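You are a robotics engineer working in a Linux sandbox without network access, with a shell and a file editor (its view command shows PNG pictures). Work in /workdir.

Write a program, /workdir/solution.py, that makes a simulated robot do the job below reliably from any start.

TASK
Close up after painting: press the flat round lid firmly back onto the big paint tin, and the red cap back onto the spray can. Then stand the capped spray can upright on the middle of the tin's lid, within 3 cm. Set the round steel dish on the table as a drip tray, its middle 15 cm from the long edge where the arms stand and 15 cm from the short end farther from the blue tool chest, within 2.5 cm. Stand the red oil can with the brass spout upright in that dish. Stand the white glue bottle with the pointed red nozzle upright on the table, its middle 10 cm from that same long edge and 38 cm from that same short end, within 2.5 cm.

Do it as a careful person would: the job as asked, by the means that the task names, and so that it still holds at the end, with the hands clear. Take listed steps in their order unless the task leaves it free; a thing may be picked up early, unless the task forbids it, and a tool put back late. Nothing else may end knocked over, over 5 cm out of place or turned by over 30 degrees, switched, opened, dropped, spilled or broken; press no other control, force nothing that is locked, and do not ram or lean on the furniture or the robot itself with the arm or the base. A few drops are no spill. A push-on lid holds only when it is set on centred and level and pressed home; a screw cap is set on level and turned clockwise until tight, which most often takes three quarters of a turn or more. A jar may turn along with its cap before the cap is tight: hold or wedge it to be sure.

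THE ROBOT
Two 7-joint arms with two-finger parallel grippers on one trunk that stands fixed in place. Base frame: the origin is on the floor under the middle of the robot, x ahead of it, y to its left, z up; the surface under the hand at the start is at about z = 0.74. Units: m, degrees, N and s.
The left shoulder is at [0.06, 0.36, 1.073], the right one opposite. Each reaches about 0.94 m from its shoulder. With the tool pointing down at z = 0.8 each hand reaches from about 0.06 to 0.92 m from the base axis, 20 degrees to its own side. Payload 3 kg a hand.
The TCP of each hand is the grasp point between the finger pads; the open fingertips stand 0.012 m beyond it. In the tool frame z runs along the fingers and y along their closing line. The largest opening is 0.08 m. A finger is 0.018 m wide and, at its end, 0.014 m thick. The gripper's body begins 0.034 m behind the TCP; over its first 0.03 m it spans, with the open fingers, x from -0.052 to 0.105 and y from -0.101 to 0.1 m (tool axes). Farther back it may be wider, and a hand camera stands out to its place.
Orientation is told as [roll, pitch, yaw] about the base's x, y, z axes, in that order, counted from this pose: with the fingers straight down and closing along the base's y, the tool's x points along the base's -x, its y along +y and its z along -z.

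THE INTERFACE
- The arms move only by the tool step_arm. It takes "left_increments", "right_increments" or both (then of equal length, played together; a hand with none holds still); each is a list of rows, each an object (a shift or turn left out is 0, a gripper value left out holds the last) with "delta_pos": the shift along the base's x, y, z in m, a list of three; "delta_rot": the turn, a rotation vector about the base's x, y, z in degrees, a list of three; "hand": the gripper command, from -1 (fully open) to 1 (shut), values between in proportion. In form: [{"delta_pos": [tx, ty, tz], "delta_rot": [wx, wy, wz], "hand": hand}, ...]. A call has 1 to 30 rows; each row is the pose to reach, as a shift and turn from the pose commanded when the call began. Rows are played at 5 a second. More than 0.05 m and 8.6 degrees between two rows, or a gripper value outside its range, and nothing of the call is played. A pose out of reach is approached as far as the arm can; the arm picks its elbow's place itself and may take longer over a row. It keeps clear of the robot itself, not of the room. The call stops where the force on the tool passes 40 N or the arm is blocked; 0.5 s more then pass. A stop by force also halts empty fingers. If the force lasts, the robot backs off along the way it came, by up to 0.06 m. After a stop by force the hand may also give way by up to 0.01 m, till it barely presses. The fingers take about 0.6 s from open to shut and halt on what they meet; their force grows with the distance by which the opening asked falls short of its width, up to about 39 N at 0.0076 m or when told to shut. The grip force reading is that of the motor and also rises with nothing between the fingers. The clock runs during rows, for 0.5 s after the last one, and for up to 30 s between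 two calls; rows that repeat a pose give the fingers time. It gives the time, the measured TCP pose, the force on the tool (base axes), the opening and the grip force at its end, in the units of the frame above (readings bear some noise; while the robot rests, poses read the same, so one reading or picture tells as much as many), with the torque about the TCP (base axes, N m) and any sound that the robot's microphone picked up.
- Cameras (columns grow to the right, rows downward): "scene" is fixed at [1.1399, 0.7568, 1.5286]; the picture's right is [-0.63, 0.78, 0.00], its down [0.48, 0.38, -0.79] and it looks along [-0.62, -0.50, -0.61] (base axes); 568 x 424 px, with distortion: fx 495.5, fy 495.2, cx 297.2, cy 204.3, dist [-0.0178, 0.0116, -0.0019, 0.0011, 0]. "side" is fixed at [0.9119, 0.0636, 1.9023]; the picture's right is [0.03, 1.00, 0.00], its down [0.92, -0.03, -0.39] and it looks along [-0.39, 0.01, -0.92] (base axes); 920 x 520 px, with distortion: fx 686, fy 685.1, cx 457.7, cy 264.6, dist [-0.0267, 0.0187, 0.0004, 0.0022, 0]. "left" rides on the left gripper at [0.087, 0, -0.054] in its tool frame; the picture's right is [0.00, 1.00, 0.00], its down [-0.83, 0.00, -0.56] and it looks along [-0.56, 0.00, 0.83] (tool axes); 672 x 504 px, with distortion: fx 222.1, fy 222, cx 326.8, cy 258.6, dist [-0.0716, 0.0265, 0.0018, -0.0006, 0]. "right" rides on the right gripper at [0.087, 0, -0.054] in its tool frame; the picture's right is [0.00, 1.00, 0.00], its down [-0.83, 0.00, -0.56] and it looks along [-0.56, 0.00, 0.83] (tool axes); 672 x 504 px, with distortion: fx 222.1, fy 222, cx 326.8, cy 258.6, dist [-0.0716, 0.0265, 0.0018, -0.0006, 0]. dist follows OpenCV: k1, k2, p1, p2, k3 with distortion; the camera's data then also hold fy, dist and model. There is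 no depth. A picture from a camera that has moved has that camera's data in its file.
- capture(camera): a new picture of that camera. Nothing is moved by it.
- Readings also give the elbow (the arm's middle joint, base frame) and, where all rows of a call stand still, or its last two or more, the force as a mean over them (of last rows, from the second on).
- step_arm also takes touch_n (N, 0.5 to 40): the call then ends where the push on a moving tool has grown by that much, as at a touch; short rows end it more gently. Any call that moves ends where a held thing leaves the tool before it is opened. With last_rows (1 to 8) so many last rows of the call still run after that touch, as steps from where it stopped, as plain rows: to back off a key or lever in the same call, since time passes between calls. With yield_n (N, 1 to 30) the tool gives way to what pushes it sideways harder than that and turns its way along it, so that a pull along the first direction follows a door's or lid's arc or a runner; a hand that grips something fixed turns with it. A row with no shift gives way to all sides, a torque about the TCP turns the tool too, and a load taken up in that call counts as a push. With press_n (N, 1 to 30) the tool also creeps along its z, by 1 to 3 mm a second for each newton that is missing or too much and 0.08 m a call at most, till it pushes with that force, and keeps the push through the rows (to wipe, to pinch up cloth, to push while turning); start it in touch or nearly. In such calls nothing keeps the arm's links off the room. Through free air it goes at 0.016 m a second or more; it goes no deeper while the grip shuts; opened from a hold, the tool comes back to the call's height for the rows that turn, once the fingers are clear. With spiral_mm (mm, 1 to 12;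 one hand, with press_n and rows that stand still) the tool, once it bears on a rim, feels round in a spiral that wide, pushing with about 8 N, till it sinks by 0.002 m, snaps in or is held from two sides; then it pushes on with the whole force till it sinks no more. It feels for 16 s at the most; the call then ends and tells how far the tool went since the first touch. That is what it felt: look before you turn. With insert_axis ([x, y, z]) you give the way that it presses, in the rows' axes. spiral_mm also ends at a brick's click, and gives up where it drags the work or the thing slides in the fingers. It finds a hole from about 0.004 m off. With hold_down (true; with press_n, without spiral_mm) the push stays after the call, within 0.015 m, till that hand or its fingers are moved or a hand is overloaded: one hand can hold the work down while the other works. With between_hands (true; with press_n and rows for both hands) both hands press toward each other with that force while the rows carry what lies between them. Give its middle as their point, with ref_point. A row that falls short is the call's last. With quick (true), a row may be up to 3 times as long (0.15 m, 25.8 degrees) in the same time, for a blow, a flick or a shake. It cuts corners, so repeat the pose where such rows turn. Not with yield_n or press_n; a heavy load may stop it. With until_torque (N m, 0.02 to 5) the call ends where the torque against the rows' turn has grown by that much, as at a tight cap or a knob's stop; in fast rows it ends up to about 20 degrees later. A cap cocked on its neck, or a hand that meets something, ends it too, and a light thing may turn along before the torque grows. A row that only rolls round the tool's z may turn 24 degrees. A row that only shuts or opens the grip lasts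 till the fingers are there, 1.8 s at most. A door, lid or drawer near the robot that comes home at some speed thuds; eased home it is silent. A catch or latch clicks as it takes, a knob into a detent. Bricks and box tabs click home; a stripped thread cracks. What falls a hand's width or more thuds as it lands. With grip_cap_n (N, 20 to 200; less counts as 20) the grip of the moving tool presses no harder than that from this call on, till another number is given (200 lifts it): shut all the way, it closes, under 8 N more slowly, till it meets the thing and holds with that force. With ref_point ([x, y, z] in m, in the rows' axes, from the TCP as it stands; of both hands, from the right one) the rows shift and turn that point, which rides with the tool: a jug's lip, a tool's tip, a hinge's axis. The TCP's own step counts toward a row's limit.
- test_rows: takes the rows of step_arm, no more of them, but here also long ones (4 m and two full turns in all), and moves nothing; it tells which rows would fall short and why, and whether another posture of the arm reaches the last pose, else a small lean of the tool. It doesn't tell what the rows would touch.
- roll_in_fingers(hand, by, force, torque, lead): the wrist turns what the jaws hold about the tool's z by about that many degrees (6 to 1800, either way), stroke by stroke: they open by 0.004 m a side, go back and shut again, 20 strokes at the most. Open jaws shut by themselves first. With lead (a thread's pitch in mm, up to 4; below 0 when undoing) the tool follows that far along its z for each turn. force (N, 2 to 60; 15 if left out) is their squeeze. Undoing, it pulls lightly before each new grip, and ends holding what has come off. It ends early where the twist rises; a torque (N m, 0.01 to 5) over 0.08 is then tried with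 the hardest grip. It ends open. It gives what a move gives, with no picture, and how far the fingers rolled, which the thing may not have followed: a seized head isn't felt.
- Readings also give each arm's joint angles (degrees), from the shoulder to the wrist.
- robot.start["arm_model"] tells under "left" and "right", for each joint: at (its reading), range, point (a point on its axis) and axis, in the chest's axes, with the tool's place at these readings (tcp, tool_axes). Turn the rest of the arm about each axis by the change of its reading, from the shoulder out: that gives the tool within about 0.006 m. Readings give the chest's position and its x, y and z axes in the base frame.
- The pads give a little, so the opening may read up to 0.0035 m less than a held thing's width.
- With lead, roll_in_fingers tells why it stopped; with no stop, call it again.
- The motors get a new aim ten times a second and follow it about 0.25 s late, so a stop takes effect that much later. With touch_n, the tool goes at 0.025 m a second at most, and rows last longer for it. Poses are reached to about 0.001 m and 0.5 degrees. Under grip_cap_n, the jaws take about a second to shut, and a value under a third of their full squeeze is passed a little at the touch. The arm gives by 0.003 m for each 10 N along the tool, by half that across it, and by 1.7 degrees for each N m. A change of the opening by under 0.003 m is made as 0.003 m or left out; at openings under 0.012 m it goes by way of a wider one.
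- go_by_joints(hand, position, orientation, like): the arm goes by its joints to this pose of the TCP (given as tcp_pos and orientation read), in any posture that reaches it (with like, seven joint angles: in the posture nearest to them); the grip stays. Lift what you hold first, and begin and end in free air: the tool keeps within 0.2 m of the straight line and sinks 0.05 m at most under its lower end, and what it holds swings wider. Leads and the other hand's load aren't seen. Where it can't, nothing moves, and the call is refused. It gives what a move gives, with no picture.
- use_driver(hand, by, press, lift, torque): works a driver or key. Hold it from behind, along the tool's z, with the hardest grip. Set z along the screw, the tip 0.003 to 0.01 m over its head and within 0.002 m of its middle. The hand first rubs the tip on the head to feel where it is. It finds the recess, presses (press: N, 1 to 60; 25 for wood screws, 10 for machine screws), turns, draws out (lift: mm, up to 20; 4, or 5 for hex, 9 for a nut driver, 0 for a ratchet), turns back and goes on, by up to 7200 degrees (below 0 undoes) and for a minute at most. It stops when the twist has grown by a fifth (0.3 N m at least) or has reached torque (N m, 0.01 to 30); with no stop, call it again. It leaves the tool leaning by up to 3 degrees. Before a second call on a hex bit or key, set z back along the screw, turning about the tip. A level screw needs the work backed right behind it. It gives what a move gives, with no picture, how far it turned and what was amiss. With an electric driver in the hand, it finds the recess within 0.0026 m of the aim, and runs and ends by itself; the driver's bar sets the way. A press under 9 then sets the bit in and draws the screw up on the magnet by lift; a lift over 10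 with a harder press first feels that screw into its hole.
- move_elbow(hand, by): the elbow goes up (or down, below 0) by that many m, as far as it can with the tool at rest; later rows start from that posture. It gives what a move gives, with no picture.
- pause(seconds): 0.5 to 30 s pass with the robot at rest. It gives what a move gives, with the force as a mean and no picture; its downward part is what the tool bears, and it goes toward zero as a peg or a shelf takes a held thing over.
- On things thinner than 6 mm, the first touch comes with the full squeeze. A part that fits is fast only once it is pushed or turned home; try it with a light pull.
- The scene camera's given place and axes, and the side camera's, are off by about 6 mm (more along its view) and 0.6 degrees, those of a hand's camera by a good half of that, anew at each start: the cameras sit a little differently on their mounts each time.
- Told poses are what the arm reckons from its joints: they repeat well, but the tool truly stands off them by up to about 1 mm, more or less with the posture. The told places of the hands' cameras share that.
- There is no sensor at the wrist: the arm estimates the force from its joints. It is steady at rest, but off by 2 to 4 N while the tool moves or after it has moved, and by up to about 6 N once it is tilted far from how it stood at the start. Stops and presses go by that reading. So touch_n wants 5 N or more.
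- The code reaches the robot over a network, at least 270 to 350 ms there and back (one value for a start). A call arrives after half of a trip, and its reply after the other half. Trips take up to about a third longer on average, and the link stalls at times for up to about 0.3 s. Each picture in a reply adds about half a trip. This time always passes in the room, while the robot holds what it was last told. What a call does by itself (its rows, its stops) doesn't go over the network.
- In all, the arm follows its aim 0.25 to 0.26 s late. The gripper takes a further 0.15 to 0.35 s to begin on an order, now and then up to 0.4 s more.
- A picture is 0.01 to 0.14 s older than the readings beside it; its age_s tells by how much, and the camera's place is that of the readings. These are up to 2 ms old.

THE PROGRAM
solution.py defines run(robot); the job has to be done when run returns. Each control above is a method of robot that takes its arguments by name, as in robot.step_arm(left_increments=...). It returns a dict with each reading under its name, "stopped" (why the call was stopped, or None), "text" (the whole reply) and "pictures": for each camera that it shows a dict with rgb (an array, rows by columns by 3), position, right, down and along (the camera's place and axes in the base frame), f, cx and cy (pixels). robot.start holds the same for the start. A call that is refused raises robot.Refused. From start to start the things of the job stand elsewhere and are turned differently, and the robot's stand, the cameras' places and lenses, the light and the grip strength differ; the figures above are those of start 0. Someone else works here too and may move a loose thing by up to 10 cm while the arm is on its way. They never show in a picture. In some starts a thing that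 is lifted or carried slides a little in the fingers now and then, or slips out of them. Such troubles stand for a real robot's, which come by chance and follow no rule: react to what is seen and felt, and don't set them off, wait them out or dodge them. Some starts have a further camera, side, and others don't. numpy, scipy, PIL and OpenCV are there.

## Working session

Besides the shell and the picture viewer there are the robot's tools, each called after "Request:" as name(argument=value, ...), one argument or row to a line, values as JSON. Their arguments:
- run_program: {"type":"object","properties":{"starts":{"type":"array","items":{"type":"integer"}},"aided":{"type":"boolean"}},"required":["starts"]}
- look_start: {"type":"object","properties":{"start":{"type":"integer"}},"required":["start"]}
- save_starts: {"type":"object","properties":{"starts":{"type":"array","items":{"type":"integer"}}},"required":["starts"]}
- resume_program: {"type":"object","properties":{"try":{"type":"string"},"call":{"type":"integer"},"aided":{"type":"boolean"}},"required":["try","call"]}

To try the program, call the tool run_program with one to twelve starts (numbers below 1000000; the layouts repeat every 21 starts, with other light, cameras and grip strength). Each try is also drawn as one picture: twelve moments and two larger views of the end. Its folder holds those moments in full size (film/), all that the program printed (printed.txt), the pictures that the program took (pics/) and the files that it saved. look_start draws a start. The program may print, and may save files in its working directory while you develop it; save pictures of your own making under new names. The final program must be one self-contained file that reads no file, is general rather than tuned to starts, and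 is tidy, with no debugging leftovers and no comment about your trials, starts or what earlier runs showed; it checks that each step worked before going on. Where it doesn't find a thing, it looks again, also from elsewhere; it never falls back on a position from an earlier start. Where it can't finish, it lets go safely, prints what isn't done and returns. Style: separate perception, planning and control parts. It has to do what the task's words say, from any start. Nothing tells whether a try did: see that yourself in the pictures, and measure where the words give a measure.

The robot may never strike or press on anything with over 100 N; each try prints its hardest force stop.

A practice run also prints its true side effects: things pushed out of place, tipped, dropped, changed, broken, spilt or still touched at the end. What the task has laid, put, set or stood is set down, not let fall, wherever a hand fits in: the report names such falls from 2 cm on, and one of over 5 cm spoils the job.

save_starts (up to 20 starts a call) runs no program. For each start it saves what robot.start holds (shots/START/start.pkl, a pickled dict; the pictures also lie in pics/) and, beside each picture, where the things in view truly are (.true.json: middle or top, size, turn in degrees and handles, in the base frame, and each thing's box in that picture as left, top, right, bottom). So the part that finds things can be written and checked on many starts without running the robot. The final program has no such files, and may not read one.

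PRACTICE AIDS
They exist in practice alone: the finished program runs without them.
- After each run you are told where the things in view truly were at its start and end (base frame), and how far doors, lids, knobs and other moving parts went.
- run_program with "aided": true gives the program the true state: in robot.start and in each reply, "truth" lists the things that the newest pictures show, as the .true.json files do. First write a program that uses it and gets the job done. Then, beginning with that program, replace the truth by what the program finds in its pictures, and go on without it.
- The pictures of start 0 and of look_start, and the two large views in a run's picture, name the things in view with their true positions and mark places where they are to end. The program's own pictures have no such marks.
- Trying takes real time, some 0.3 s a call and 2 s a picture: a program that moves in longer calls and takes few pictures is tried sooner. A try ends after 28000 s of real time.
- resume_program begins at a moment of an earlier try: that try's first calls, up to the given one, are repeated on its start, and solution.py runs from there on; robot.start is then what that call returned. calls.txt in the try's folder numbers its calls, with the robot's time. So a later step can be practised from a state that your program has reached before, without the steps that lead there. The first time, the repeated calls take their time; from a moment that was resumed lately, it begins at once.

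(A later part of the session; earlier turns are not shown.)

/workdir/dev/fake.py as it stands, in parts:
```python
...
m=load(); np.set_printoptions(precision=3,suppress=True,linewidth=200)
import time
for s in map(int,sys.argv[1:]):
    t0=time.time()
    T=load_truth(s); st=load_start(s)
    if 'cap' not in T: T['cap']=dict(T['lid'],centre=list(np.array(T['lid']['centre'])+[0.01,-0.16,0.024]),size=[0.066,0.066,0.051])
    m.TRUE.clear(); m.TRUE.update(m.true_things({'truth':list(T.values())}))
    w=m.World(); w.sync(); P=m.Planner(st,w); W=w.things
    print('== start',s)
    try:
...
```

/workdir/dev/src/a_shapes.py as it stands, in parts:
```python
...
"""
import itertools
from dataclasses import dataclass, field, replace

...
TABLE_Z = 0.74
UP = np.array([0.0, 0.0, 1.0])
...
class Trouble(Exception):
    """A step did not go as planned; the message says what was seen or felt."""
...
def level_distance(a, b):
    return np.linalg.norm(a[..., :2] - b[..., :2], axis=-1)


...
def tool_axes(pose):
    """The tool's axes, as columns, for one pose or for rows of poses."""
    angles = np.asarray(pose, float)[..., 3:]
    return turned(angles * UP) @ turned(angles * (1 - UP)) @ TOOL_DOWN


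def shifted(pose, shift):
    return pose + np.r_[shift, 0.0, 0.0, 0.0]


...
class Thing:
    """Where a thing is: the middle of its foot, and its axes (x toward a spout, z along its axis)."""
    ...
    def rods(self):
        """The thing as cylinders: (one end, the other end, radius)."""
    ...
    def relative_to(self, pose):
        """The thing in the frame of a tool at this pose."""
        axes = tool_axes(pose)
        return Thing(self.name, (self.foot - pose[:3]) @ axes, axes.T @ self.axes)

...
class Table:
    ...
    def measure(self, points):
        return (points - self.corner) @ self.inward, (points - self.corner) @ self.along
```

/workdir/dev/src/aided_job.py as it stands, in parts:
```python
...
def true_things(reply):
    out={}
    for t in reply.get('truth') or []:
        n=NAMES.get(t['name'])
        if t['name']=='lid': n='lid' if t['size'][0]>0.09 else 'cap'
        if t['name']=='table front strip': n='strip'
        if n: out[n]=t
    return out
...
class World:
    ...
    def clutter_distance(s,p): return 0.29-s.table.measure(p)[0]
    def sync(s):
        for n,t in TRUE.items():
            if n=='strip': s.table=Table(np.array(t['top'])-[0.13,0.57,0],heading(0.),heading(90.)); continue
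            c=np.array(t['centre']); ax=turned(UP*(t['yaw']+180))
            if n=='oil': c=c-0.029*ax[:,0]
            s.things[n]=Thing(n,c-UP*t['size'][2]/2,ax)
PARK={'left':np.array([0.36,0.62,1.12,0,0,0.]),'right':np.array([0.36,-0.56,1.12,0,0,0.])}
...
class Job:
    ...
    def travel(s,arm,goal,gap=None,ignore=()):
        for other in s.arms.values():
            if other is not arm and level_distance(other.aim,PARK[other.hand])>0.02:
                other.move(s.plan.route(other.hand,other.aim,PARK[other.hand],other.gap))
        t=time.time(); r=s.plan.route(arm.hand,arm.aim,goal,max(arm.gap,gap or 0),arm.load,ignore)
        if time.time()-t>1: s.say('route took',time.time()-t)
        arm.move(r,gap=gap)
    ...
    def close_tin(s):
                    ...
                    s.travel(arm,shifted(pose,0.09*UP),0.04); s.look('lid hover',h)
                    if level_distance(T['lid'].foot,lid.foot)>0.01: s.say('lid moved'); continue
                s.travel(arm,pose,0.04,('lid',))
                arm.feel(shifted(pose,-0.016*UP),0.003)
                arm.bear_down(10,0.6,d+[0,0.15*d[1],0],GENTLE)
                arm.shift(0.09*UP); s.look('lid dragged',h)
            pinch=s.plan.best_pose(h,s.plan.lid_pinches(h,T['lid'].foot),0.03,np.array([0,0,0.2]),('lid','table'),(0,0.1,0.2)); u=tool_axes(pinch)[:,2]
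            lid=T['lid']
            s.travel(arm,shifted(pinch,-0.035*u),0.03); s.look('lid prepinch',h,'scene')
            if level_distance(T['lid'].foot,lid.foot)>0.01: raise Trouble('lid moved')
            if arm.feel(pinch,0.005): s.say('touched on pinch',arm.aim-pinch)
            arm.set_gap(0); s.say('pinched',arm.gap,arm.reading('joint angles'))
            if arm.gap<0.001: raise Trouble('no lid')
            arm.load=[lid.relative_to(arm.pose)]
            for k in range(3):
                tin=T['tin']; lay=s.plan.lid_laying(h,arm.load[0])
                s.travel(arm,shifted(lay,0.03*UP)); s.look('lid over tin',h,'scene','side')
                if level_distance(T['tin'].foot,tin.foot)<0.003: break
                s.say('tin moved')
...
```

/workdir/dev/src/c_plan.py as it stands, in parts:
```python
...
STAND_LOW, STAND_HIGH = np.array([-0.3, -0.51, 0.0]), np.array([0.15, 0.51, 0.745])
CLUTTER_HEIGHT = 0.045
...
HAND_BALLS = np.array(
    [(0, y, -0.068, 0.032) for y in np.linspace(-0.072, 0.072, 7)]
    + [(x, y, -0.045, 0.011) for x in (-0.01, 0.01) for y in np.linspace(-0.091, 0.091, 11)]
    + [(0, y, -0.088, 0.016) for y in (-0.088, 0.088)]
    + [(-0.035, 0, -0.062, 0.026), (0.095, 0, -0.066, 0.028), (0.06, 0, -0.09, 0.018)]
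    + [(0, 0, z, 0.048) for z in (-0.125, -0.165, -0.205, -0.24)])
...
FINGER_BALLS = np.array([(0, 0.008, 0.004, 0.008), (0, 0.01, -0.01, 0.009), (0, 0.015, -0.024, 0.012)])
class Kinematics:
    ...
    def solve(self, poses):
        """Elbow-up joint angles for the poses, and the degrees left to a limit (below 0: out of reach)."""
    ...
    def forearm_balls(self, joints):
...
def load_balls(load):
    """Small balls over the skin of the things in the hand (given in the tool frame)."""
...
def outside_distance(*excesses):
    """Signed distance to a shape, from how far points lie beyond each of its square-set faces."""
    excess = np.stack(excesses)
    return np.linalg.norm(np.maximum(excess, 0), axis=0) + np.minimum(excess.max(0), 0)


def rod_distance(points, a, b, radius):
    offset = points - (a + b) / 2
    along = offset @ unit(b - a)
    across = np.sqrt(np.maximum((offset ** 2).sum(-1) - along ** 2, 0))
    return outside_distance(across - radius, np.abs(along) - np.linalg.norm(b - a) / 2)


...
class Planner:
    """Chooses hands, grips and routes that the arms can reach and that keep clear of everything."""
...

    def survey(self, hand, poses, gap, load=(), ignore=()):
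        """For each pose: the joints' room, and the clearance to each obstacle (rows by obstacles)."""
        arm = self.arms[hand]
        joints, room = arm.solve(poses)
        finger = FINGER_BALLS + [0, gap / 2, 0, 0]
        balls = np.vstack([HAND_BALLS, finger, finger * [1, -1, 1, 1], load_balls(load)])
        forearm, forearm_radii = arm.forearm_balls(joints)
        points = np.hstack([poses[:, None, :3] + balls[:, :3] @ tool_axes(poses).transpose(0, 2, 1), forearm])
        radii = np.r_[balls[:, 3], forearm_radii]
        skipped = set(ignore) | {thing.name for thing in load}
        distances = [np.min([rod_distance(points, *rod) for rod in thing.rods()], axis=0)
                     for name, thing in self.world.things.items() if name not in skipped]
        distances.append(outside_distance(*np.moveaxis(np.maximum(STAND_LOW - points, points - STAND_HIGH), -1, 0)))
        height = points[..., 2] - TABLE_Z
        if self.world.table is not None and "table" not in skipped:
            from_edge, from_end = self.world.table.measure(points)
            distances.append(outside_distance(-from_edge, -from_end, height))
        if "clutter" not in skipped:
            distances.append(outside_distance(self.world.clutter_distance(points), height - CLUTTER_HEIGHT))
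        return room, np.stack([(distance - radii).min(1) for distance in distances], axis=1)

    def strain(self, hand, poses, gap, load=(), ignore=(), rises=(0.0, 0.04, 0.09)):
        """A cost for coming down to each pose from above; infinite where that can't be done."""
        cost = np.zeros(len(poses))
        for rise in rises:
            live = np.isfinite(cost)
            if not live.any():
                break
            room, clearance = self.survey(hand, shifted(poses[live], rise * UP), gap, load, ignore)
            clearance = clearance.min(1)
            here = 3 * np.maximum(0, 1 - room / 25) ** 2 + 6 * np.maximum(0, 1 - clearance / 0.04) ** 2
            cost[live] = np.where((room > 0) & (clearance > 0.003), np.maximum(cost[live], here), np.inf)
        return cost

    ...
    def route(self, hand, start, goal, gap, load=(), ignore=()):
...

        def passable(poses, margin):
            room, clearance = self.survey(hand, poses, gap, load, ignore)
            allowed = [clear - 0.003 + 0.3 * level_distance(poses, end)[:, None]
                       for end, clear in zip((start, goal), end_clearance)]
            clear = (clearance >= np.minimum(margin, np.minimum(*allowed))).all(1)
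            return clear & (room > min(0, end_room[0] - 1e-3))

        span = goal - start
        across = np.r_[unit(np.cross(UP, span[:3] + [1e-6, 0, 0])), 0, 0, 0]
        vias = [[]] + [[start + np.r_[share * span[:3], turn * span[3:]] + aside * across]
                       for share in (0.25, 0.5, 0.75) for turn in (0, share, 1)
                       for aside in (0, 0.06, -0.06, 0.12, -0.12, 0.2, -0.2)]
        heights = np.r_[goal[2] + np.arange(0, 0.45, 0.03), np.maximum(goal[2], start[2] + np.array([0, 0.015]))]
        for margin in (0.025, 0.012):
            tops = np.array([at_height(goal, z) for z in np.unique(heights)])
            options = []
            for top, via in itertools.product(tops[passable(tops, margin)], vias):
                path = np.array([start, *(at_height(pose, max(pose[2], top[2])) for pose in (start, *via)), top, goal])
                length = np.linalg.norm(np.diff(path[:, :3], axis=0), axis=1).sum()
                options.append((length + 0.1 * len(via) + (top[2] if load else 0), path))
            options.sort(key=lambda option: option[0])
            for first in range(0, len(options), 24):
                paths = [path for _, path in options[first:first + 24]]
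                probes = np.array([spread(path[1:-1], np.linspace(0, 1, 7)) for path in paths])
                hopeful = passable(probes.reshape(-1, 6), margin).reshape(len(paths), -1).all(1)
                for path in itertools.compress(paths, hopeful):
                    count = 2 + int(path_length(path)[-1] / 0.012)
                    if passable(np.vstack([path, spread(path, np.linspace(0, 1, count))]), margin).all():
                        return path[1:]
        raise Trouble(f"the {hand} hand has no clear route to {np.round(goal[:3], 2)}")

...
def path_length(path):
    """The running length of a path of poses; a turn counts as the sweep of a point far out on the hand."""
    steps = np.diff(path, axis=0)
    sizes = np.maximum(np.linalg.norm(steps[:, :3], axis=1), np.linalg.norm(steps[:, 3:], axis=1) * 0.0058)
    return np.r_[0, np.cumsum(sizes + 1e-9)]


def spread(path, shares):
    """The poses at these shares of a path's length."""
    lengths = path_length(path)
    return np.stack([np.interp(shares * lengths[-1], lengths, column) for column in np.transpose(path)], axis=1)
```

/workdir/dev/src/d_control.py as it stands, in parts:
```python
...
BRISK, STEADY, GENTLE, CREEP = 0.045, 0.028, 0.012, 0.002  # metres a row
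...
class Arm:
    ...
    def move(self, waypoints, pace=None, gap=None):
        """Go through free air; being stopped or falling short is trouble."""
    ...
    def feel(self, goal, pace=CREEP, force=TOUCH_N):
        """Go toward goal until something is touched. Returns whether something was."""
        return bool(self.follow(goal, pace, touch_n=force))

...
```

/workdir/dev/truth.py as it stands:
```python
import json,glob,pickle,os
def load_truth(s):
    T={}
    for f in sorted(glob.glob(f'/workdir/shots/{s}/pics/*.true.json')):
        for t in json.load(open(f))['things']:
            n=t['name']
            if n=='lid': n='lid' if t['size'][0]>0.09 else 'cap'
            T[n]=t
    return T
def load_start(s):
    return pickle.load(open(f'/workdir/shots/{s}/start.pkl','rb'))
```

```bash
cd /workdir/dev; python3 - <<'EOF'
p='src/c_plan.py'; s=open(p).read()
old=s[s.index('    def survey(self'):s.index('    def strain(')]
new='''    def clearances(self, points, radii, ignore):
        """For rows of balls: the least clearance of each row to each obstacle."""
        distances = [np.min([rod_distance(points, *rod) for rod in thing.rods()], axis=0)
                     for name, thing in self.world.things.items() if name not in ignore]
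        distances.append(outside_distance(*np.moveaxis(np.maximum(STAND_LOW - points, points - STAND_HIGH), -1, 0)))
        height = points[..., 2] - TABLE_Z
        if self.world.table is not None and "table" not in ignore:
            from_edge, from_end = self.world.table.measure(points)
            distances.append(outside_distance(-from_edge, -from_end, height))
        if "clutter" not in ignore:
            distances.append(outside_distance(self.world.clutter_distance(points), height - CLUTTER_HEIGHT))
        return np.stack([(distance - radii).min(1) for distance in distances], axis=1)

    def hand_clearances(self, poses, gap, load, ignore):
        finger = FINGER_BALLS + [0, gap / 2, 0, 0]
        balls = np.vstack([HAND_BALLS, finger, finger * [1, -1, 1, 1], load_balls(load)])
        points = poses[:, None, :3] + balls[:, :3] @ tool_axes(poses).transpose(0, 2, 1)
        return self.clearances(points, balls[:, 3], (*ignore, *(thing.name for thing in load)))

    def survey(self, hand, poses, gap, load=(), ignore=()):
        """For each pose: the joints' room, and the clearance to each obstacle (rows by obstacles)."""
        joints, room = self.arms[hand].solve(poses)
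        forearm = self.clearances(*self.arms[hand].forearm_balls(joints), (*ignore, *(thing.name for thing in load)))
        return room, np.minimum(forearm, self.hand_clearances(poses, gap, load, ignore))

'''
s=s.replace(old,new)
old=s[s.index('        def passable'):s.index('        span = goal - start')]
new='''        def roomy(poses, clearance, margin):
            allowed = [clear - 0.003 + 0.3 * level_distance(poses, end)[:, None]
                       for end, clear in zip((start, goal), end_clearance)]
            return (clearance >= np.minimum(margin, np.minimum(*allowed))).all(1)

        def passable(poses, margin):
            room, clearance = self.survey(hand, poses, gap, load, ignore)
            return roomy(poses, clearance, margin) & (room > min(0, end_room[0] - 1e-3))

'''
s=s.replace(old,new)
old=s[s.index('            for first in range(0, len(options), 24)'):s.index('        raise Trouble(f"the {hand} hand has no clear route')]
new='''            for first, last in ((0, 4), (4, 40), (40, None)):
                paths = [path for _, path in options[first:last]]
                probes = np.array([spread(path[1:-1], np.array([4, 2, 6, 3, 5, 1, 7]) / 8) for path in paths])
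                hopeful = np.arange(len(paths))
                for probe in range(7):
                    if len(hopeful):
                        poses = probes[hopeful, probe]
                        hopeful = hopeful[roomy(poses, self.hand_clearances(poses, gap, load, ignore), margin)]
                for path in (paths[index] for index in hopeful):
                    count = 2 + int(path_length(path)[-1] / 0.012)
                    if passable(np.vstack([path, spread(path, np.linspace(0, 1, count))]), margin).all():
                        return path[1:]
'''
s=s.replace(old,new)
s=s.replace('''    excess = np.stack(excesses)
    return np.linalg.norm(np.maximum(excess, 0), axis=0) + np.minimum(excess.max(0), 0)
''','''    beyond = np.sqrt(sum(np.maximum(excess, 0) ** 2 for excess in excesses))
    return beyond + np.minimum(functools.reduce(np.maximum, excesses), 0)
''')
s=s.replace("np.sqrt(np.maximum((offset ** 2).sum(-1) - along ** 2, 0))",'np.sqrt(np.maximum(np.einsum("...i,...i", offset, offset) - along ** 2, 0))')
open(p,'w').write(s)
p='src/a_shapes.py'; s=open(p).read()
s=s.replace('import itertools\n','import functools\nimport itertools\n'); open(p,'w').write(s)
EOF
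cat src/a_shapes.py src/c_plan.py src/d_control.py src/aided_job.py > ../solution.py
export OMP_NUM_THREADS=1 OPENBLAS_NUM_THREADS=1;  python3 -m cProfile -s cumtime fake.py 1 2>&1 | head -30
```

```text
== start 1
 ledge [0.54 0.34 0.74] [[0.459 0.68  0.74 ]]
 pinch [  0.404   0.717   0.742 -90.      0.     56.   ] 3 0.84 lay [  0.816   0.448   0.898 -90.      0.     30.   ] 3 0.92825 [[-128.0, 86.0, 52.0, 115.0, 18.0, 54.0, -46.0], [-59.0, 79.0, 61.0, 80.0, 40.0, 52.0, -34.0]]
  cap left [  0.55    0.18    0.768   0.      0.    -45.   ] -45.0 room [39.002] 0.042 route 3 0.231
  can left [  0.489   0.023   0.919   0.    -24.    -30.   ] 0.0 room [27.077] 0.113 route 3 0.191
  dish right [  0.623  -0.131   0.772 -19.      0.     15.   ] 15.0 room [54.434] 0.054 route 3 0.03
  oil right [  0.703   0.042   0.899   0.      0.    -16.   ] -15.999999999999984 room [29.117] 0.102 route 3 0.069
  glue left [  0.853   0.179   0.88    0.    -38.     15.   ] -15.0 room [42.662] 0.039 route 3 0.061
 time 22.9
         10718249 function calls (10701791 primitive calls) in 23.534 seconds

   Ordered by: cumulative time

   ncalls  tottime  percall  cumtime  percall filename:lineno(function)
    532/1    0.006    0.000   23.536   23.536 {built-in method builtins.exec}
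        1    0.004    0.004   23.536   23.536 fake.py:1(<module>)
     1257    0.023    0.000   21.493    0.017 solution.py:318(survey)
       12    0.077    0.006   19.812    1.651 solution.py:374(route)
      987    0.012    0.000   18.606    0.019 solution.py:383(passable)
     1258    2.950    0.002   14.230    0.011 solution.py:194(solve)
     2619    0.341    0.000    6.953    0.003 solution.py:299(clearances)
    21385    4.537    0.000    6.265    0.000 solution.py:183(forward)
    60386    2.277    0.000    5.127    0.000 solution.py:244(rod_distance)
     1362    0.101    0.000    4.919    0.004 solution.py:312(hand_clearances)
      129    0.011    0.000    2.826    0.022 solution.py:324(strain)
        5    0.004    0.001    2.327    0.465 solution.py:348(transfer)
       72    0.004    0.000    1.537    0.021 __init__.py:1(<module>)
    67727    0.489    0.000    1.353    0.000 solution.py:238(outside_distance)
    20140    0.504    0.000    1.334    0.000 numeric.py:1556(cross)
    20128    0.733    0.000    0.993    0.000 _linalg.py:382(solve)
```

```bash
cd /workdir/dev; cat > /tmp/t.py <<'EOF'
import sys; sys.path.insert(0,'/workdir/dev'); sys.argv=['x']
exec(open('/workdir/dev/fake.py').read())
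st=load_start(1); T=load_truth(1); m.TRUE.update(m.true_things({'truth':list(T.values())})); w=m.World(); w.sync(); P=m.Planner(st,w)
for h in m.HANDS:
    print(P.survey(h,m.PARK[h][None],0.08), np.degrees(P.arms[h].solve(m.PARK[h][None])[0]))
orig=P.route
def rt(*a,**k):
    t=time.time(); r=orig(*a,**k); print(time.time()-t,r); return r
pinch=np.array([0.404,0.717,0.742,-90,0,56])
rt('left',np.array([0.459,0.68,0.84,0,0,20]),m.shifted(pinch,-0.035*m.tool_axes(pinch)[:,2]),0.03)
ld=m.Thing('lid',np.array([0.459,0.68,0.74])).relative_to(pinch)
rt('left',pinch,np.array([0.816,0.448,0.928,-90,0,30]),0.003,[ld])
rt('left',m.PARK['left'],np.array([0.55,0.18,0.848,0,0,-45]),0.08)
rt('right',m.PARK['right'],np.array([0.703,0.042,0.979,0,0,-16]),0.08)
EOF
python3 /tmp/t.py
```

```text
(array([30.015]), array([[0.507, 0.546, 0.425, 0.788, 0.597, 0.63 , 0.508, 0.423, 0.374, 0.481]])) [[-40.951 -28.611  -0.001 139.985   0.002  68.631 -40.946]]
(array([24.772]), array([[0.926, 0.534, 0.852, 0.473, 0.649, 0.826, 0.73 , 0.418, 0.391, 0.481]])) [[-33.699 -35.623   0.009 145.228  -0.002  70.39  -33.708]]
0.04787135124206543 [[  0.459   0.68    0.84    0.      0.     20.   ]
 [  0.375   0.737   0.742 -90.      0.     56.   ]
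 [  0.375   0.737   0.742 -90.      0.     56.   ]]
0.050275564193725586 [[  0.404   0.717   0.928 -90.      0.     56.   ]
 [  0.816   0.448   0.928 -90.      0.     30.   ]
 [  0.816   0.448   0.928 -90.      0.     30.   ]]
0.050496578216552734 [[  0.36    0.62    1.12    0.      0.      0.   ]
 [  0.55    0.18    0.848   0.      0.    -45.   ]
 [  0.55    0.18    0.848   0.      0.    -45.   ]]
0.04085230827331543 [[  0.36   -0.56    1.12    0.      0.      0.   ]
 [  0.703   0.042   0.979   0.      0.    -16.   ]
 [  0.703   0.042   0.979   0.      0.    -16.   ]]
```

```bash
cd /workdir/dev; python3 - <<'EOF'
s=open('fake.py').read()
s=s.replace("import time\n","""import time
_r=m.Planner.route
def rt(self,*a,**k):
    t=time.time(); r=_r(self,*a,**k)
    if time.time()-t>0.5: print('   SLOW route',round(time.time()-t,1),a[1],r.tolist() and r)
    return r
m.Planner.route=rt
""")
open('fake.py','w').write(s)
EOF
python3 fake.py 1
```

```text
== start 1
 ledge [0.54 0.34 0.74] [[0.459 0.68  0.74 ]]
   SLOW route 15.8 [ 0.459  0.68   0.84   0.     0.    20.   ] [[  0.459   0.68    0.84    0.      0.     20.   ]
 [  0.375   0.736   0.772 -90.      0.     56.   ]
 [  0.375   0.736   0.742 -90.      0.     56.   ]]
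 pinch [  0.404   0.717   0.742 -90.      0.     56.   ] 3 0.84 lay [  0.816   0.448   0.898 -90.      0.     30.   ] 3 0.92825 [[-128.0, 86.0, 52.0, 115.0, 18.0, 54.0, -46.0], [-59.0, 79.0, 61.0, 80.0, 40.0, 52.0, -34.0]]
  cap left [  0.55    0.18    0.768   0.      0.    -45.   ] -45.0 room [39.002] 0.042 route 3 0.231
  can left [  0.489   0.023   0.919   0.    -24.    -30.   ] 0.0 room [27.077] 0.113 route 3 0.191
  dish right [  0.623  -0.131   0.772 -19.      0.     15.   ] 15.0 room [54.434] 0.054 route 3 0.03
  oil right [  0.703   0.042   0.899   0.      0.    -16.   ] -15.999999999999984 room [29.117] 0.102 route 3 0.069
  glue left [  0.853   0.179   0.88    0.    -38.     15.   ] -15.0 room [42.662] 0.039 route 3 0.061
 time 19.0
```

```bash
cd /workdir/dev; python3 - <<'EOF'
p='src/c_plan.py'; s=open(p).read()
old=s[s.index('        heights = np.r_[goal[2]'):s.index('                path = np.array([start, *(at_height')]
new='''        column = np.array([shifted(goal, rise * UP) for rise in np.arange(0, 0.45, 0.01)])
        for margin in (0.025, 0.012):
            tops = column[np.logical_and.accumulate(passable(column, margin))][::2]
            options = []
            for top, via in itertools.product(tops, vias):
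'''
s=s.replace(old,new)
s=s.replace("for path in (paths[index] for index in hopeful):","for path in (paths[index] for index in hopeful[::1 + len(hopeful) // 80]):")
open(p,'w').write(s)
p='src/aided_job.py'; s=open(p).read()
s=s.replace("s.travel(arm,shifted(pinch,-0.035*u),0.03);","s.travel(arm,shifted(pinch,-0.055*u),0.03);").replace("            if arm.feel(pinch,0.005)","            arm.move(shifted(pinch,-0.026*u),GENTLE)\n            if arm.feel(pinch,0.005)")
open(p,'w').write(s)
EOF
sed -i 's/-0.035\*m.tool/-0.055*m.tool/' fake.py
cat > mk_aided.sh <<'EOF'
#!/bin/bash
cd /workdir/dev; cat src/a_shapes.py src/c_plan.py src/d_control.py src/aided_job.py > ../solution.py
EOF
chmod +x mk_aided.sh; ./mk_aided.sh
export OMP_NUM_THREADS=1 OPENBLAS_NUM_THREADS=1; (timeout 250 python3 -u fake.py 0 1 2 3 4 5 6 7 8 9 10 > /tmp/f1.txt &  timeout 250 python3 -u fake.py 11 12 13 14 15 16 17 18 19 20 > /tmp/f2.txt; wait); grep -h -E '==|!!|time|SLOW' /tmp/f1.txt /tmp/f2.txt | paste -sd' ' | sed 's/== /\n/g'
```

```text
start 0  time 2.4 
start 1  time 3.3 
start 2  time 2.8 
start 3  time 2.6 
start 4  time 2.9 
start 5  time 3.6 
start 6    SLOW route 2.5 [  0.893   0.276   0.88    0.    -38.      0.   ] [[  0.893   0.276   0.951   0.    -38.      0.   ]  time 4.7 
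start 7  time 4.2 
start 8  time 3.2 
start 9  time 3.1 
start 10  time 2.3 
start 11  time 3.0 
start 12  time 3.4 
start 13  time 2.2 
start 14  time 2.9 
start 15  time 3.3 
start 16  time 1.9 
start 17  time 3.1 
start 18  time 3.5 
start 19  time 3.4 
start 20  time 2.2
```

Request:
run_program(
  starts=[1,2,3],
  aided=true,
)

```text
start 1: the program ran to its end; ended at 508 s after 287 calls; force stops 0; side effects: none; picture: runs/010_start1/film.png
truly, at the start (base frame, m): paint tin middle [0.861, 0.369, 0.818], turned 1.0 degrees; spray can middle [0.489, 0.023, 0.829], turned 27.0 degrees; lid middle [0.54, 0.34, 0.742], turned -90.0 degrees; steel parts dish middle [0.641, -0.198, 0.761], turned 89.0 degrees; table front strip top [0.56, 0.17, 0.74], turned -90.0 degrees; oil can middle [0.713, 0.039, 0.833], turned 164.0 degrees; parts dish top [0.641, -0.198, 0.754], turned 89.0 degrees; glue bottle middle [0.853, 0.179, 0.827], turned -119.0 degrees; red test probe middle [0.791, -0.138, 0.773], turned 155.0 degrees; wall switch middle [0.787, -0.121, 0.756], turned -98.0 degrees; red test lead middle [0.82, -0.137, 0.765]; red lead plug middle [0.806, -0.172, 0.744], turned 146.0 degrees; black test lead middle [0.814, -0.133, 0.747]; lid middle [0.55, 0.18, 0.766], turned -90.0 degrees; spare lead with a bare end middle [0.856, -0.119, 0.767]; black lead plug middle [0.87, -0.111, 0.744], turned 80.0 degrees
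truly, at the end (base frame, m): paint tin middle [0.861, 0.369, 0.818], turned 1.0 degrees; spray can middle [0.86, 0.369, 0.988], turned 57.0 degrees; lid middle [0.861, 0.371, 0.897], turned -117.0 degrees; steel parts dish middle [0.58, -0.249, 0.761], turned 91.0 degrees; table front strip top [0.56, 0.17, 0.74], turned -90.0 degrees; oil can middle [0.607, -0.258, 0.847], turned 164.0 degrees; parts dish top [0.58, -0.249, 0.754], turned 91.0 degrees; glue bottle middle [0.529, -0.019, 0.827], turned -127.0 degrees
truly, parts that move: wall switch toggle turns from -26 (shut) to 26 (open) degrees: -26 at the start, -26 to -26 on the way, -26 at the end; multimeter dial turns from -60 (shut) to 60 (open) degrees: -60 at the start, -60 to -60 on the way, -60 at the end
id': ([0.861, 0.371, 0.897], 0), 'dish': ([0.641, -0.198, 0.761], 0), 'oil': ([0.713, 0.039, 0.833], 0), 'glue': ([0.853, 0.179, 0.827], 0), 'cap': ([0.55, 0.18, 0.766], 0)}
[192 330.8] the left hand has no clear route to [0.36 0.62 1.12]
[194 330.8] plan cap left [  0.55     0.18     0.7675   0.       0.     -45.    ] [  0.489    0.023    0.9135   0.       0.     -45.    ] 0.2
[199 347.5] grip 0.0655 37.0
[203 352.4] in hand cap [-0.      0.0007  0.0292] 2 0.0647
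[205 358.9] down [-0.0002 -0.0004  0.0021 -0.1    -0.2    -0.0002]
[206 361.3] pressed [-1.1  2.6 21.6] 1
[210 366.3] plan can left [  0.49     0.022    0.9195   0.     -24.     -30.    ] [  0.861    0.369    1.0805   0.     -24.       0.    ] 1.1
[215 377.4] grip 0.065 36.8
[219 384.5] in hand can [ 0.0003  0.0003 -0.0003] 0 0.065
[221 389.6] down [-0.0004  0.0002 -0.0025 -0.3763 -0.0002  0.215 ]
[224 393.0] RESULT can [-0.001  0.    -0.002] 0
[224 393.0] plan dish right [  0.623   -0.1309   0.772  -19.       0.      15.    ] [  0.562   -0.1829   0.772  -19.       0.      15.    ] 0.2
[230 408.4] grip 0.0026 36.9
[234 411.2] in hand dish [ 0.0004 -0.      0.0006] 1 0.0026
[236 416.0] down [ 0.0001  0.0005  0.0001  0.0003 -0.4074 -0.3669]
[239 419.4] RESULT dish [-0.     0.001  0.   ] 0
[239 419.4] plan oil right [  0.7034   0.0418   0.899    0.       0.     -16.    ] [  0.5983  -0.2542   0.913    0.       0.     -16.    ] 0.2
[244 430.1] grip 0.0087 37.0
[248 434.7] in hand oil [-0.0001  0.0006  0.0006] 0 0.0087
[250 441.3] down [-0.0003 -0.0005 -0.0007  0.      0.4     0.3   ]
[253 445.2] RESULT oil [-0.0009 -0.001   0.    ] 0
[253 445.2] plan glue left [  0.853   0.179   0.88    0.    -38.     15.   ] [  0.53    -0.02     0.8805   0.     -38.     -15.    ] 0.3
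[259 461.4] grip 0.029 36.6
[261 465.8] TROUBLE stand_glue the glue left the left hand
[264 465.8] [  0.573    0.0054   0.9496   0.1694 -38.2001 -10.9307] 0.0 {'tin': ([0.861, 0.369, 0.818], 0), 'can': ([0.86, 0.369, 0.988], 0), 'lid': ([0.861, 0.371, 0.897], 0), 'dish': ([0.58, -0.249, 0.761], 0), 'oil': ([0.607, -0.258, 0.847], 0), 'glue': ([0.616, 0.034, 0.827], 0), 'cap': ([0.86, 0.369, 1.071], 0)}
[268 474.6] plan glue right [  0.616   0.034   0.88    0.    -38.     60.   ] [  0.53    -0.02     0.8805   0.     -38.      75.    ] 0.7
[273 487.7] grip 0.029 37.1
[277 490.5] in hand glue [0.0015 0.0002 0.0006] 0 0.029
[279 495.3] down [ 0.0009  0.0002 -0.0009  0.424  -0.1004 -0.2273]
[282 499.3] RESULT glue [-0.001   0.001  -0.0005] 0

start 2: the program ran to its end; ended at 267 s after 147 calls; force stops 1, the hardest at 47 N; side effects: none; picture: runs/010_start2/film.png
truly, at the start (base frame, m): paint tin middle [0.775, 0.408, 0.818], turned 99.0 degrees; spray can middle [0.591, 0.098, 0.829], turned -162.0 degrees; lid middle [0.54, 0.39, 0.742], turned -90.0 degrees; steel parts dish middle [0.61, -0.262, 0.761], turned 86.0 degrees; table front strip top [0.56, 0.22, 0.74], turned -90.0 degrees; oil can middle [0.513, -0.005, 0.833], turned -176.0 degrees; parts dish top [0.61, -0.262, 0.754], turned 86.0 degrees; glue bottle middle [0.788, 0.267, 0.827], turned 94.0 degrees; lid middle [0.55, 0.23, 0.766], turned -90.0 degrees; red test probe middle [0.791, -0.088, 0.773], turned 155.0 degrees; red test lead middle [0.82, -0.087, 0.765]; wall switch middle [0.787, -0.071, 0.756], turned -98.0 degrees; spare lead with a bare end middle [0.856, -0.069, 0.767]; black test lead middle [0.814, -0.083, 0.747]; red lead plug middle [0.806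, -0.122, 0.744], turned 146.0 degrees
truly, at the end (base frame, m): paint tin middle [0.775, 0.408, 0.818], turned 99.0 degrees; spray can middle [0.775, 0.407, 0.99], turned -117.0 degrees; lid middle [0.775, 0.408, 0.899], turned -114.0 degrees; steel parts dish middle [0.58, -0.201, 0.761], turned 83.0 degrees; table front strip top [0.56, 0.22, 0.74], turned -90.0 degrees; oil can middle [0.608, -0.199, 0.847], turned -176.0 degrees; parts dish top [0.58, -0.201, 0.754], turned 83.0 degrees; glue bottle middle [0.53, 0.03, 0.827], turned -41.0 degrees
truly, parts that move: wall switch toggle turns from -26 (shut) to 26 (open) degrees: -26 at the start, -26 to -26 on the way, -26 at the end; multimeter dial turns from -60 (shut) to 60 (open) degrees: -60 at the start, -60 to -60 on the way, -60 at the end
67   0.74  ]]
[23 40.8] lid [0.469 0.675 0.74 ] [[0.4585 0.67   0.74  ]]
[29 50.7] lid [0.46 0.67 0.74] [[0.4585 0.67   0.74  ]]
[35 61.5] pinched 0.003 [-91.7  59.   21.6 112.3  62.2  78.1 -72.6]
[39 67.1] over [  0.7295   0.4868   0.8982 -90.       0.      30.    ] [-0.0008  0.0001  0.0006] [-59.9  53.3  40.2  97.   67.6  67.8 -47.6]
[44 74.4] route took 2.0080184936523438
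[46 81.6] lid off [ 0.013 -0.022  0.   ] 6 [0.775  0.408  0.9225 0.     0.     0.    ]
[49 91.2] slid 0.9137 0.9117 [-2.6  3.1  6.7]
[52 94.8] lid off [-0.002  0.     0.   ] 0 [0.775  0.408  0.9225 0.     0.     0.    ]
[55 101.6] slid 0.9117 0.9117 [0.5 0.1 6.6]
[58 105.2] lid off [0. 0. 0.] 0 [0.775  0.408  0.9225 0.     0.     0.    ]
[61 112.5] pressed 0.9115 0.9111 [-11.1  -1.3  30.8] 0
[65 120.9] pressed more 0.9142 [-4.6  0.3 10.2] 1
[67 123.0] plan cap left [  0.55     0.23     0.7675   0.       0.     -45.    ] [  0.591    0.098    0.9135   0.       0.     -45.    ] 0.3
[73 134.8] grip 0.0657 23.2
[77 139.3] in hand cap [-0.0003  0.0003  0.    ] 0 0.0657
[79 145.7] down [ 0.0002 -0.0004  0.0021 -0.     -0.1     0.    ]
[80 148.2] pressed [-4.9  2.1 22.6] 1
[84 153.7] plan can left [  0.591    0.098    0.9135   0.       0.     -45.    ] [0.775  0.408  1.0745 0.     0.     0.    ] 0.4
[89 161.7] grip 0.0657 23.0
[93 167.5] in hand can [-0.001   0.0012  0.0005] 0 0.0657
[95 172.3] down [ 0.0008 -0.0004 -0.0002 -0.1     0.     -0.2   ]
[98 175.5] RESULT can [ 0.    -0.001  0.   ] 0
[98 175.5] plan dish right [ 0.61   -0.3315  0.772  19.      0.      0.    ] [ 0.58   -0.2695  0.772  19.      0.      0.    ] 0.3
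[104 190.2] grip 0.0042 22.7
[108 192.7] in hand dish [-0.0018  0.0006  0.0014] 1 0.0042
[110 197.5] down [ 0.0001 -0.0003 -0.0001  0.2998 -0.3057  0.051 ]
[113 200.9] RESULT dish [-0.    -0.001  0.   ] 0
[113 200.9] plan oil right [ 0.503  -0.0057  0.899   0.      0.      4.    ] [ 0.599  -0.1997  0.913   0.      0.      4.    ] 0.1
[118 211.4] grip 0.0087 22.9
[122 215.3] in hand oil [ 0.0003  0.0002 -0.0006] 0 0.0087
[124 221.7] down [-0.      0.0008  0.0003 -0.2     0.3    -0.2995]
[127 225.8] RESULT oil [-0.0009 -0.      0.    ] 0
[127 225.8] plan glue left [  0.788   0.267   0.88    0.    -38.     60.   ] [  0.53     0.03     0.8805   0.     -38.     -75.    ] 0.1
[133 241.6] grip 0.0291 23.3
[138 251.0] in hand glue [ 0.0009 -0.0012 -0.0002] 0 0.0291
[140 255.8] down [ 0.0002 -0.0003 -0.0001 -0.0848 -0.1     0.3655]
[143 259.2] RESULT glue [ 0.     -0.     -0.0005] 0

start 3: the program ran to its end; ended at 285 s after 145 calls; force stops 0; side effects: none; picture: runs/010_start3/film.png
truly, at the start (base frame, m): paint tin middle [0.755, 0.416, 0.818], turned -157.0 degrees; spray can middle [0.597, -0.052, 0.829], turned 42.0 degrees; lid middle [0.54, 0.39, 0.742], turned -90.0 degrees; steel parts dish middle [0.635, -0.275, 0.761], turned -165.0 degrees; table front strip top [0.56, 0.22, 0.74], turned -90.0 degrees; oil can middle [0.66, 0.07, 0.833], turned 0.0 degrees; parts dish top [0.635, -0.275, 0.754], turned -165.0 degrees; glue bottle middle [0.758, 0.193, 0.827], turned -35.0 degrees; lid middle [0.55, 0.23, 0.766], turned -90.0 degrees; red test probe middle [0.791, -0.088, 0.773], turned 155.0 degrees; wall switch middle [0.787, -0.071, 0.756], turned -98.0 degrees; red test lead middle [0.82, -0.087, 0.765]; red lead plug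 middle [0.806, -0.122, 0.744], turned 146.0 degrees; black test lead middle [0.814, -0.083, 0.747]; spare lead with a bare end middle [0.856, -0.069, 0.767]
truly, at the end (base frame, m): paint tin middle [0.755, 0.416, 0.818], turned -157.0 degrees; spray can middle [0.757, 0.417, 0.99], turned 57.0 degrees; lid middle [0.755, 0.416, 0.899], turned -114.0 degrees; steel parts dish middle [0.58, -0.199, 0.761], turned -165.0 degrees; table front strip top [0.56, 0.22, 0.74], turned -90.0 degrees; oil can middle [0.55, -0.208, 0.847], turned 15.0 degrees; parts dish top [0.58, -0.199, 0.754], turned -165.0 degrees; glue bottle middle [0.529, 0.03, 0.827], turned -80.0 degrees; lid middle [0.757, 0.417, 1.074], turned -75.0 degrees
truly, parts that move: wall switch toggle turns from -26 (shut) to 26 (open) degrees: -26 at the start, -26 to -26 on the way, -26 at the end; multimeter dial turns from -60 (shut) to 60 (open) degrees: -60 at the start, -60 to -60 on the way, -60 at the end
[15 21.1] lid [0.54 0.39 0.74] [[0.4585 0.67   0.74  ]]
[23 41.3] lid [0.467 0.678 0.74 ] [[0.4585 0.67   0.74  ]]
[29 51.4] lid [0.46  0.671 0.74 ] [[0.4585 0.67   0.74  ]]
[35 62.6] pinched 0.0029 [-92.2  59.2  22.1 112.2  61.7  77.5 -72.1]
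[39 68.4] over [  0.7095   0.4948   0.8982 -90.       0.      30.    ] [ 0.0002  0.     -0.    ] [-63.   51.9  41.2 100.3  66.4  68.4 -48.3]
[44 76.4] route took 2.678311824798584
[46 84.3] lid off [ 0.013 -0.022  0.   ] 0 [0.755  0.416  0.9225 0.     0.     0.    ]
[49 94.3] slid 0.9127 0.9104 [-1.4  4.1  7.8]
[52 98.0] lid off [-0.002  0.     0.   ] 0 [0.755  0.416  0.9225 0.     0.     0.    ]
[55 105.1] slid 0.9106 0.9105 [1.1 0.5 7.1]
[59 110.1] lid off [0. 0. 0.] 0 [0.755  0.416  0.9225 0.     0.     0.    ]
[62 118.3] pressed 0.9107 0.9128 [-13.   -0.3  31.7] 1
[65 121.9] plan cap right [ 0.55    0.23    0.7675  0.      0.     45.    ] [ 0.597  -0.052   0.9135  0.      0.     45.    ] 0.3
[71 139.8] grip 0.0658 22.1
[75 145.7] in hand cap [-0.0002  0.0001  0.0008] 0 0.0658
[77 152.3] down [ 0.0003 -0.      0.0018  0.1     0.1    -0.2001]
[78 154.8] pressed [-4.  -2.9 21.9] 1
[82 159.8] plan can left [  0.597   -0.052    0.9135   0.       0.     -30.    ] [  0.755    0.416    1.0745   0.       0.     -15.    ] 0.3
[88 177.4] grip 0.0653 22.0
[92 185.0] in hand can [ 0.0004 -0.0001  0.0001] 0 0.0653
[94 189.9] down [ 0.0011 -0.     -0.0001  0.3    -0.2    -0.0995]
[97 193.5] RESULT can [0.002 0.001 0.   ] 0
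[97 193.5] plan dish right [  0.617   -0.2079   0.772  -19.       0.      15.    ] [  0.562   -0.1329   0.772  -19.       0.      15.    ] 0.5
[103 208.8] grip 0.0026 21.8
[107 211.8] in hand dish [ 0.0005 -0.0004  0.0008] 1 0.0026
[109 216.7] down [ 0.0005  0.0004 -0.0005  0.0001 -0.2037  0.0665]
[112 220.3] RESULT dish [-0.     0.001  0.   ] 0
[112 220.3] plan oil right [ 0.67   0.07   0.899  0.    -0.     0.   ] [ 0.5616 -0.2039  0.913   0.      0.     15.    ] 0.1
[117 231.1] grip 0.0087 21.3
[121 235.7] in hand oil [-0.0002  0.0005  0.0006] 1 0.0087
[123 242.5] down [-0.0003  0.0001  0.0001  0.      0.3    -0.2   ]
[126 246.7] RESULT oil [-0.002  -0.0015  0.    ] 0
[126 246.7] plan glue left [  0.758   0.193   0.88    0.    -38.    -30.   ] [  0.53     0.03     0.8805   0.     -38.     -75.    ] 0.4
[132 263.3] grip 0.029 22.2
[136 267.6] in hand glue [ 0.0008  0.0003 -0.0001] 0 0.029
[138 272.5] down [-0.0007 -0.0007  0.0002 -0.085   0.1     0.2657]
[141 276.6] RESULT glue [-0.001  -0.     -0.0005] 0
```

```bash
cd /workdir; head -42 runs/010_start1/printed.txt | cut -c1-220; ls -la --time-style=full-iso runs/010_start*/printed.txt; ls runs/010_start1/pics | wc -l; du -sh runs/010_start1; df -h /workdir | tail -1
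```

```text
[15 20.6] lid [0.54 0.34 0.74] [[0.4585 0.68   0.74  ]]
[23 41.5] lid [0.479 0.635 0.74 ] [[0.4585 0.675  0.74  ]]
[28 51.5] lid [0.464 0.672 0.74 ] [[0.4585 0.675  0.74  ]]
[35 61.9] lid [0.461 0.675 0.74 ] [[0.4585 0.675  0.74  ]]
[41 72.8] pinched 0.0026 [-94.6  60.4  24.5 111.7  59.8  76.1 -71. ]
[45 79.1] over [  0.8155   0.4478   0.8982 -90.       0.      30.    ] [-0.0001  0.0001  0.001 ] [-49.2  63.1  41.7  80.   64.9  62.5 -40.5]
[50 86.7] route took 1.7131927013397217
[52 93.6] lid off [ 0.012 -0.023  0.   ] 7 [  0.861    0.369    0.9225   0.     -10.       0.    ]
[55 103.4] slid 0.914 0.9118 [-0.2  2.2  5.1]
[58 106.9] lid off [ 0.    -0.002  0.   ] 0 [  0.861    0.369    0.9225   0.     -10.       0.    ]
[62 115.2] slid 0.9119 0.9118 [-2.4  3.2  7.4]
[66 119.8] lid off [ 0.    -0.002  0.   ] 0 [  0.861    0.369    0.9225   0.     -10.       0.    ]
[69 127.1] slid 0.9121 0.9119 [-1.8  2.3  7.7]
[73 131.8] lid off [ 0.    -0.002  0.   ] 0 [  0.861    0.369    0.9225   0.     -10.       0.    ]
[76 139.1] slid 0.9119 0.9118 [-4.   2.9  7.9]
[80 143.8] lid off [ 0.    -0.002  0.   ] 0 [  0.861    0.369    0.9225   0.     -10.       0.    ]
[83 151.1] slid 0.9118 0.9117 [-0.5  1.9  7.6]
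[87 155.8] lid off [ 0.    -0.002  0.   ] 0 [  0.861    0.369    0.9225   0.     -10.       0.    ]
[90 163.1] slid 0.9118 0.9117 [-0.7  0.4  7.8]
[92 165.6] TROUBLE close_tin lid not on
[95 165.6] [  0.8614   0.4109   0.9267   0.1979 -10.1      0.0177] 0.0 {'tin': ([0.861, 0.369, 0.818], 0), 'can': ([0.489, 0.023, 0.829], 0), 'lid': ([0.861, 0.371, 0.897], 0), 'dish': ([0.641, -0.198, 0.761], 0), 'oil':
[96 168.9] the left hand has no clear route to [0.36 0.62 1.12]
[100 177.0] lid off [ 0.    -0.002  0.   ] 0 [  0.861    0.369    0.9225   0.     -10.       0.    ]
[103 184.5] slid 0.9119 0.9118 [-1.7  1.2  7.2]
[107 189.1] lid off [ 0.    -0.002  0.   ] 0 [  0.861    0.369    0.9225   0.     -10.       0.    ]
[110 196.5] slid 0.9119 0.9118 [-1.3  4.2  7.6]
[114 201.2] lid off [ 0.    -0.002  0.   ] 0 [  0.861    0.369    0.9225   0.     -10.       0.    ]
[117 208.5] slid 0.912 0.9118 [-1.8  3.6  7.6]
[121 213.3] lid off [ 0.    -0.002  0.   ] 0 [  0.861    0.369    0.9225   0.     -10.       0.    ]
[124 220.6] slid 0.9116 0.9117 [1.9 4.7 7.5]
[128 225.2] lid off [ 0.    -0.002  0.   ] 0 [  0.861    0.369    0.9225   0.     -10.       0.    ]
[131 232.7] slid 0.912 0.9118 [-0.1  0.3  7.8]
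[135 237.3] lid off [ 0.    -0.002  0.   ] 0 [  0.861    0.369    0.9225   0.     -10.       0.    ]
[138 244.7] slid 0.9119 0.9117 [-2.   2.4  7.8]
[140 247.1] TROUBLE close_tin lid not on
[143 247.1] [  0.8609   0.4112   0.9267   0.1978 -10.3      0.018 ] 0.0 {'tin': ([0.861, 0.369, 0.818], 0), 'can': ([0.489, 0.023, 0.829], 0), 'lid': ([0.861, 0.371, 0.897], 0), 'dish': ([0.641, -0.198, 0.761], 0), 'oil'
[144 250.4] the left hand has no clear route to [0.36 0.62 1.12]
[148 258.4] lid off [ 0.    -0.002  0.   ] 0 [  0.861    0.369    0.9225   0.     -10.       0.    ]
[151 265.5] slid 0.9117 0.9116 [-1.7  1.5  7.3]
[155 270.1] lid off [ 0.    -0.002  0.   ] 0 [  0.861    0.369    0.9225   0.     -10.       0.    ]
[158 277.3] slid 0.9117 0.9116 [1.4 3.4 6.6]
[162 282.1] lid off [ 0.    -0.002  0.   ] 0 [  0.861    0.369    0.9225   0.     -10.       0.    ]
-rw-r--r-- 1 agent agent 6673 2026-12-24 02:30:31.678175870 +0000 runs/010_start1/printed.txt
-rw-r--r-- 1 agent agent 2542 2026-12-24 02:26:14.270187430 +0000 runs/010_start2/printed.txt
-rw-r--r-- 1 agent agent 2497 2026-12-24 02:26:23.318187023 +0000 runs/010_start3/printed.txt
182
48M	runs/010_start1
/dev/vda        252G  1.8G   80G   3% /
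```

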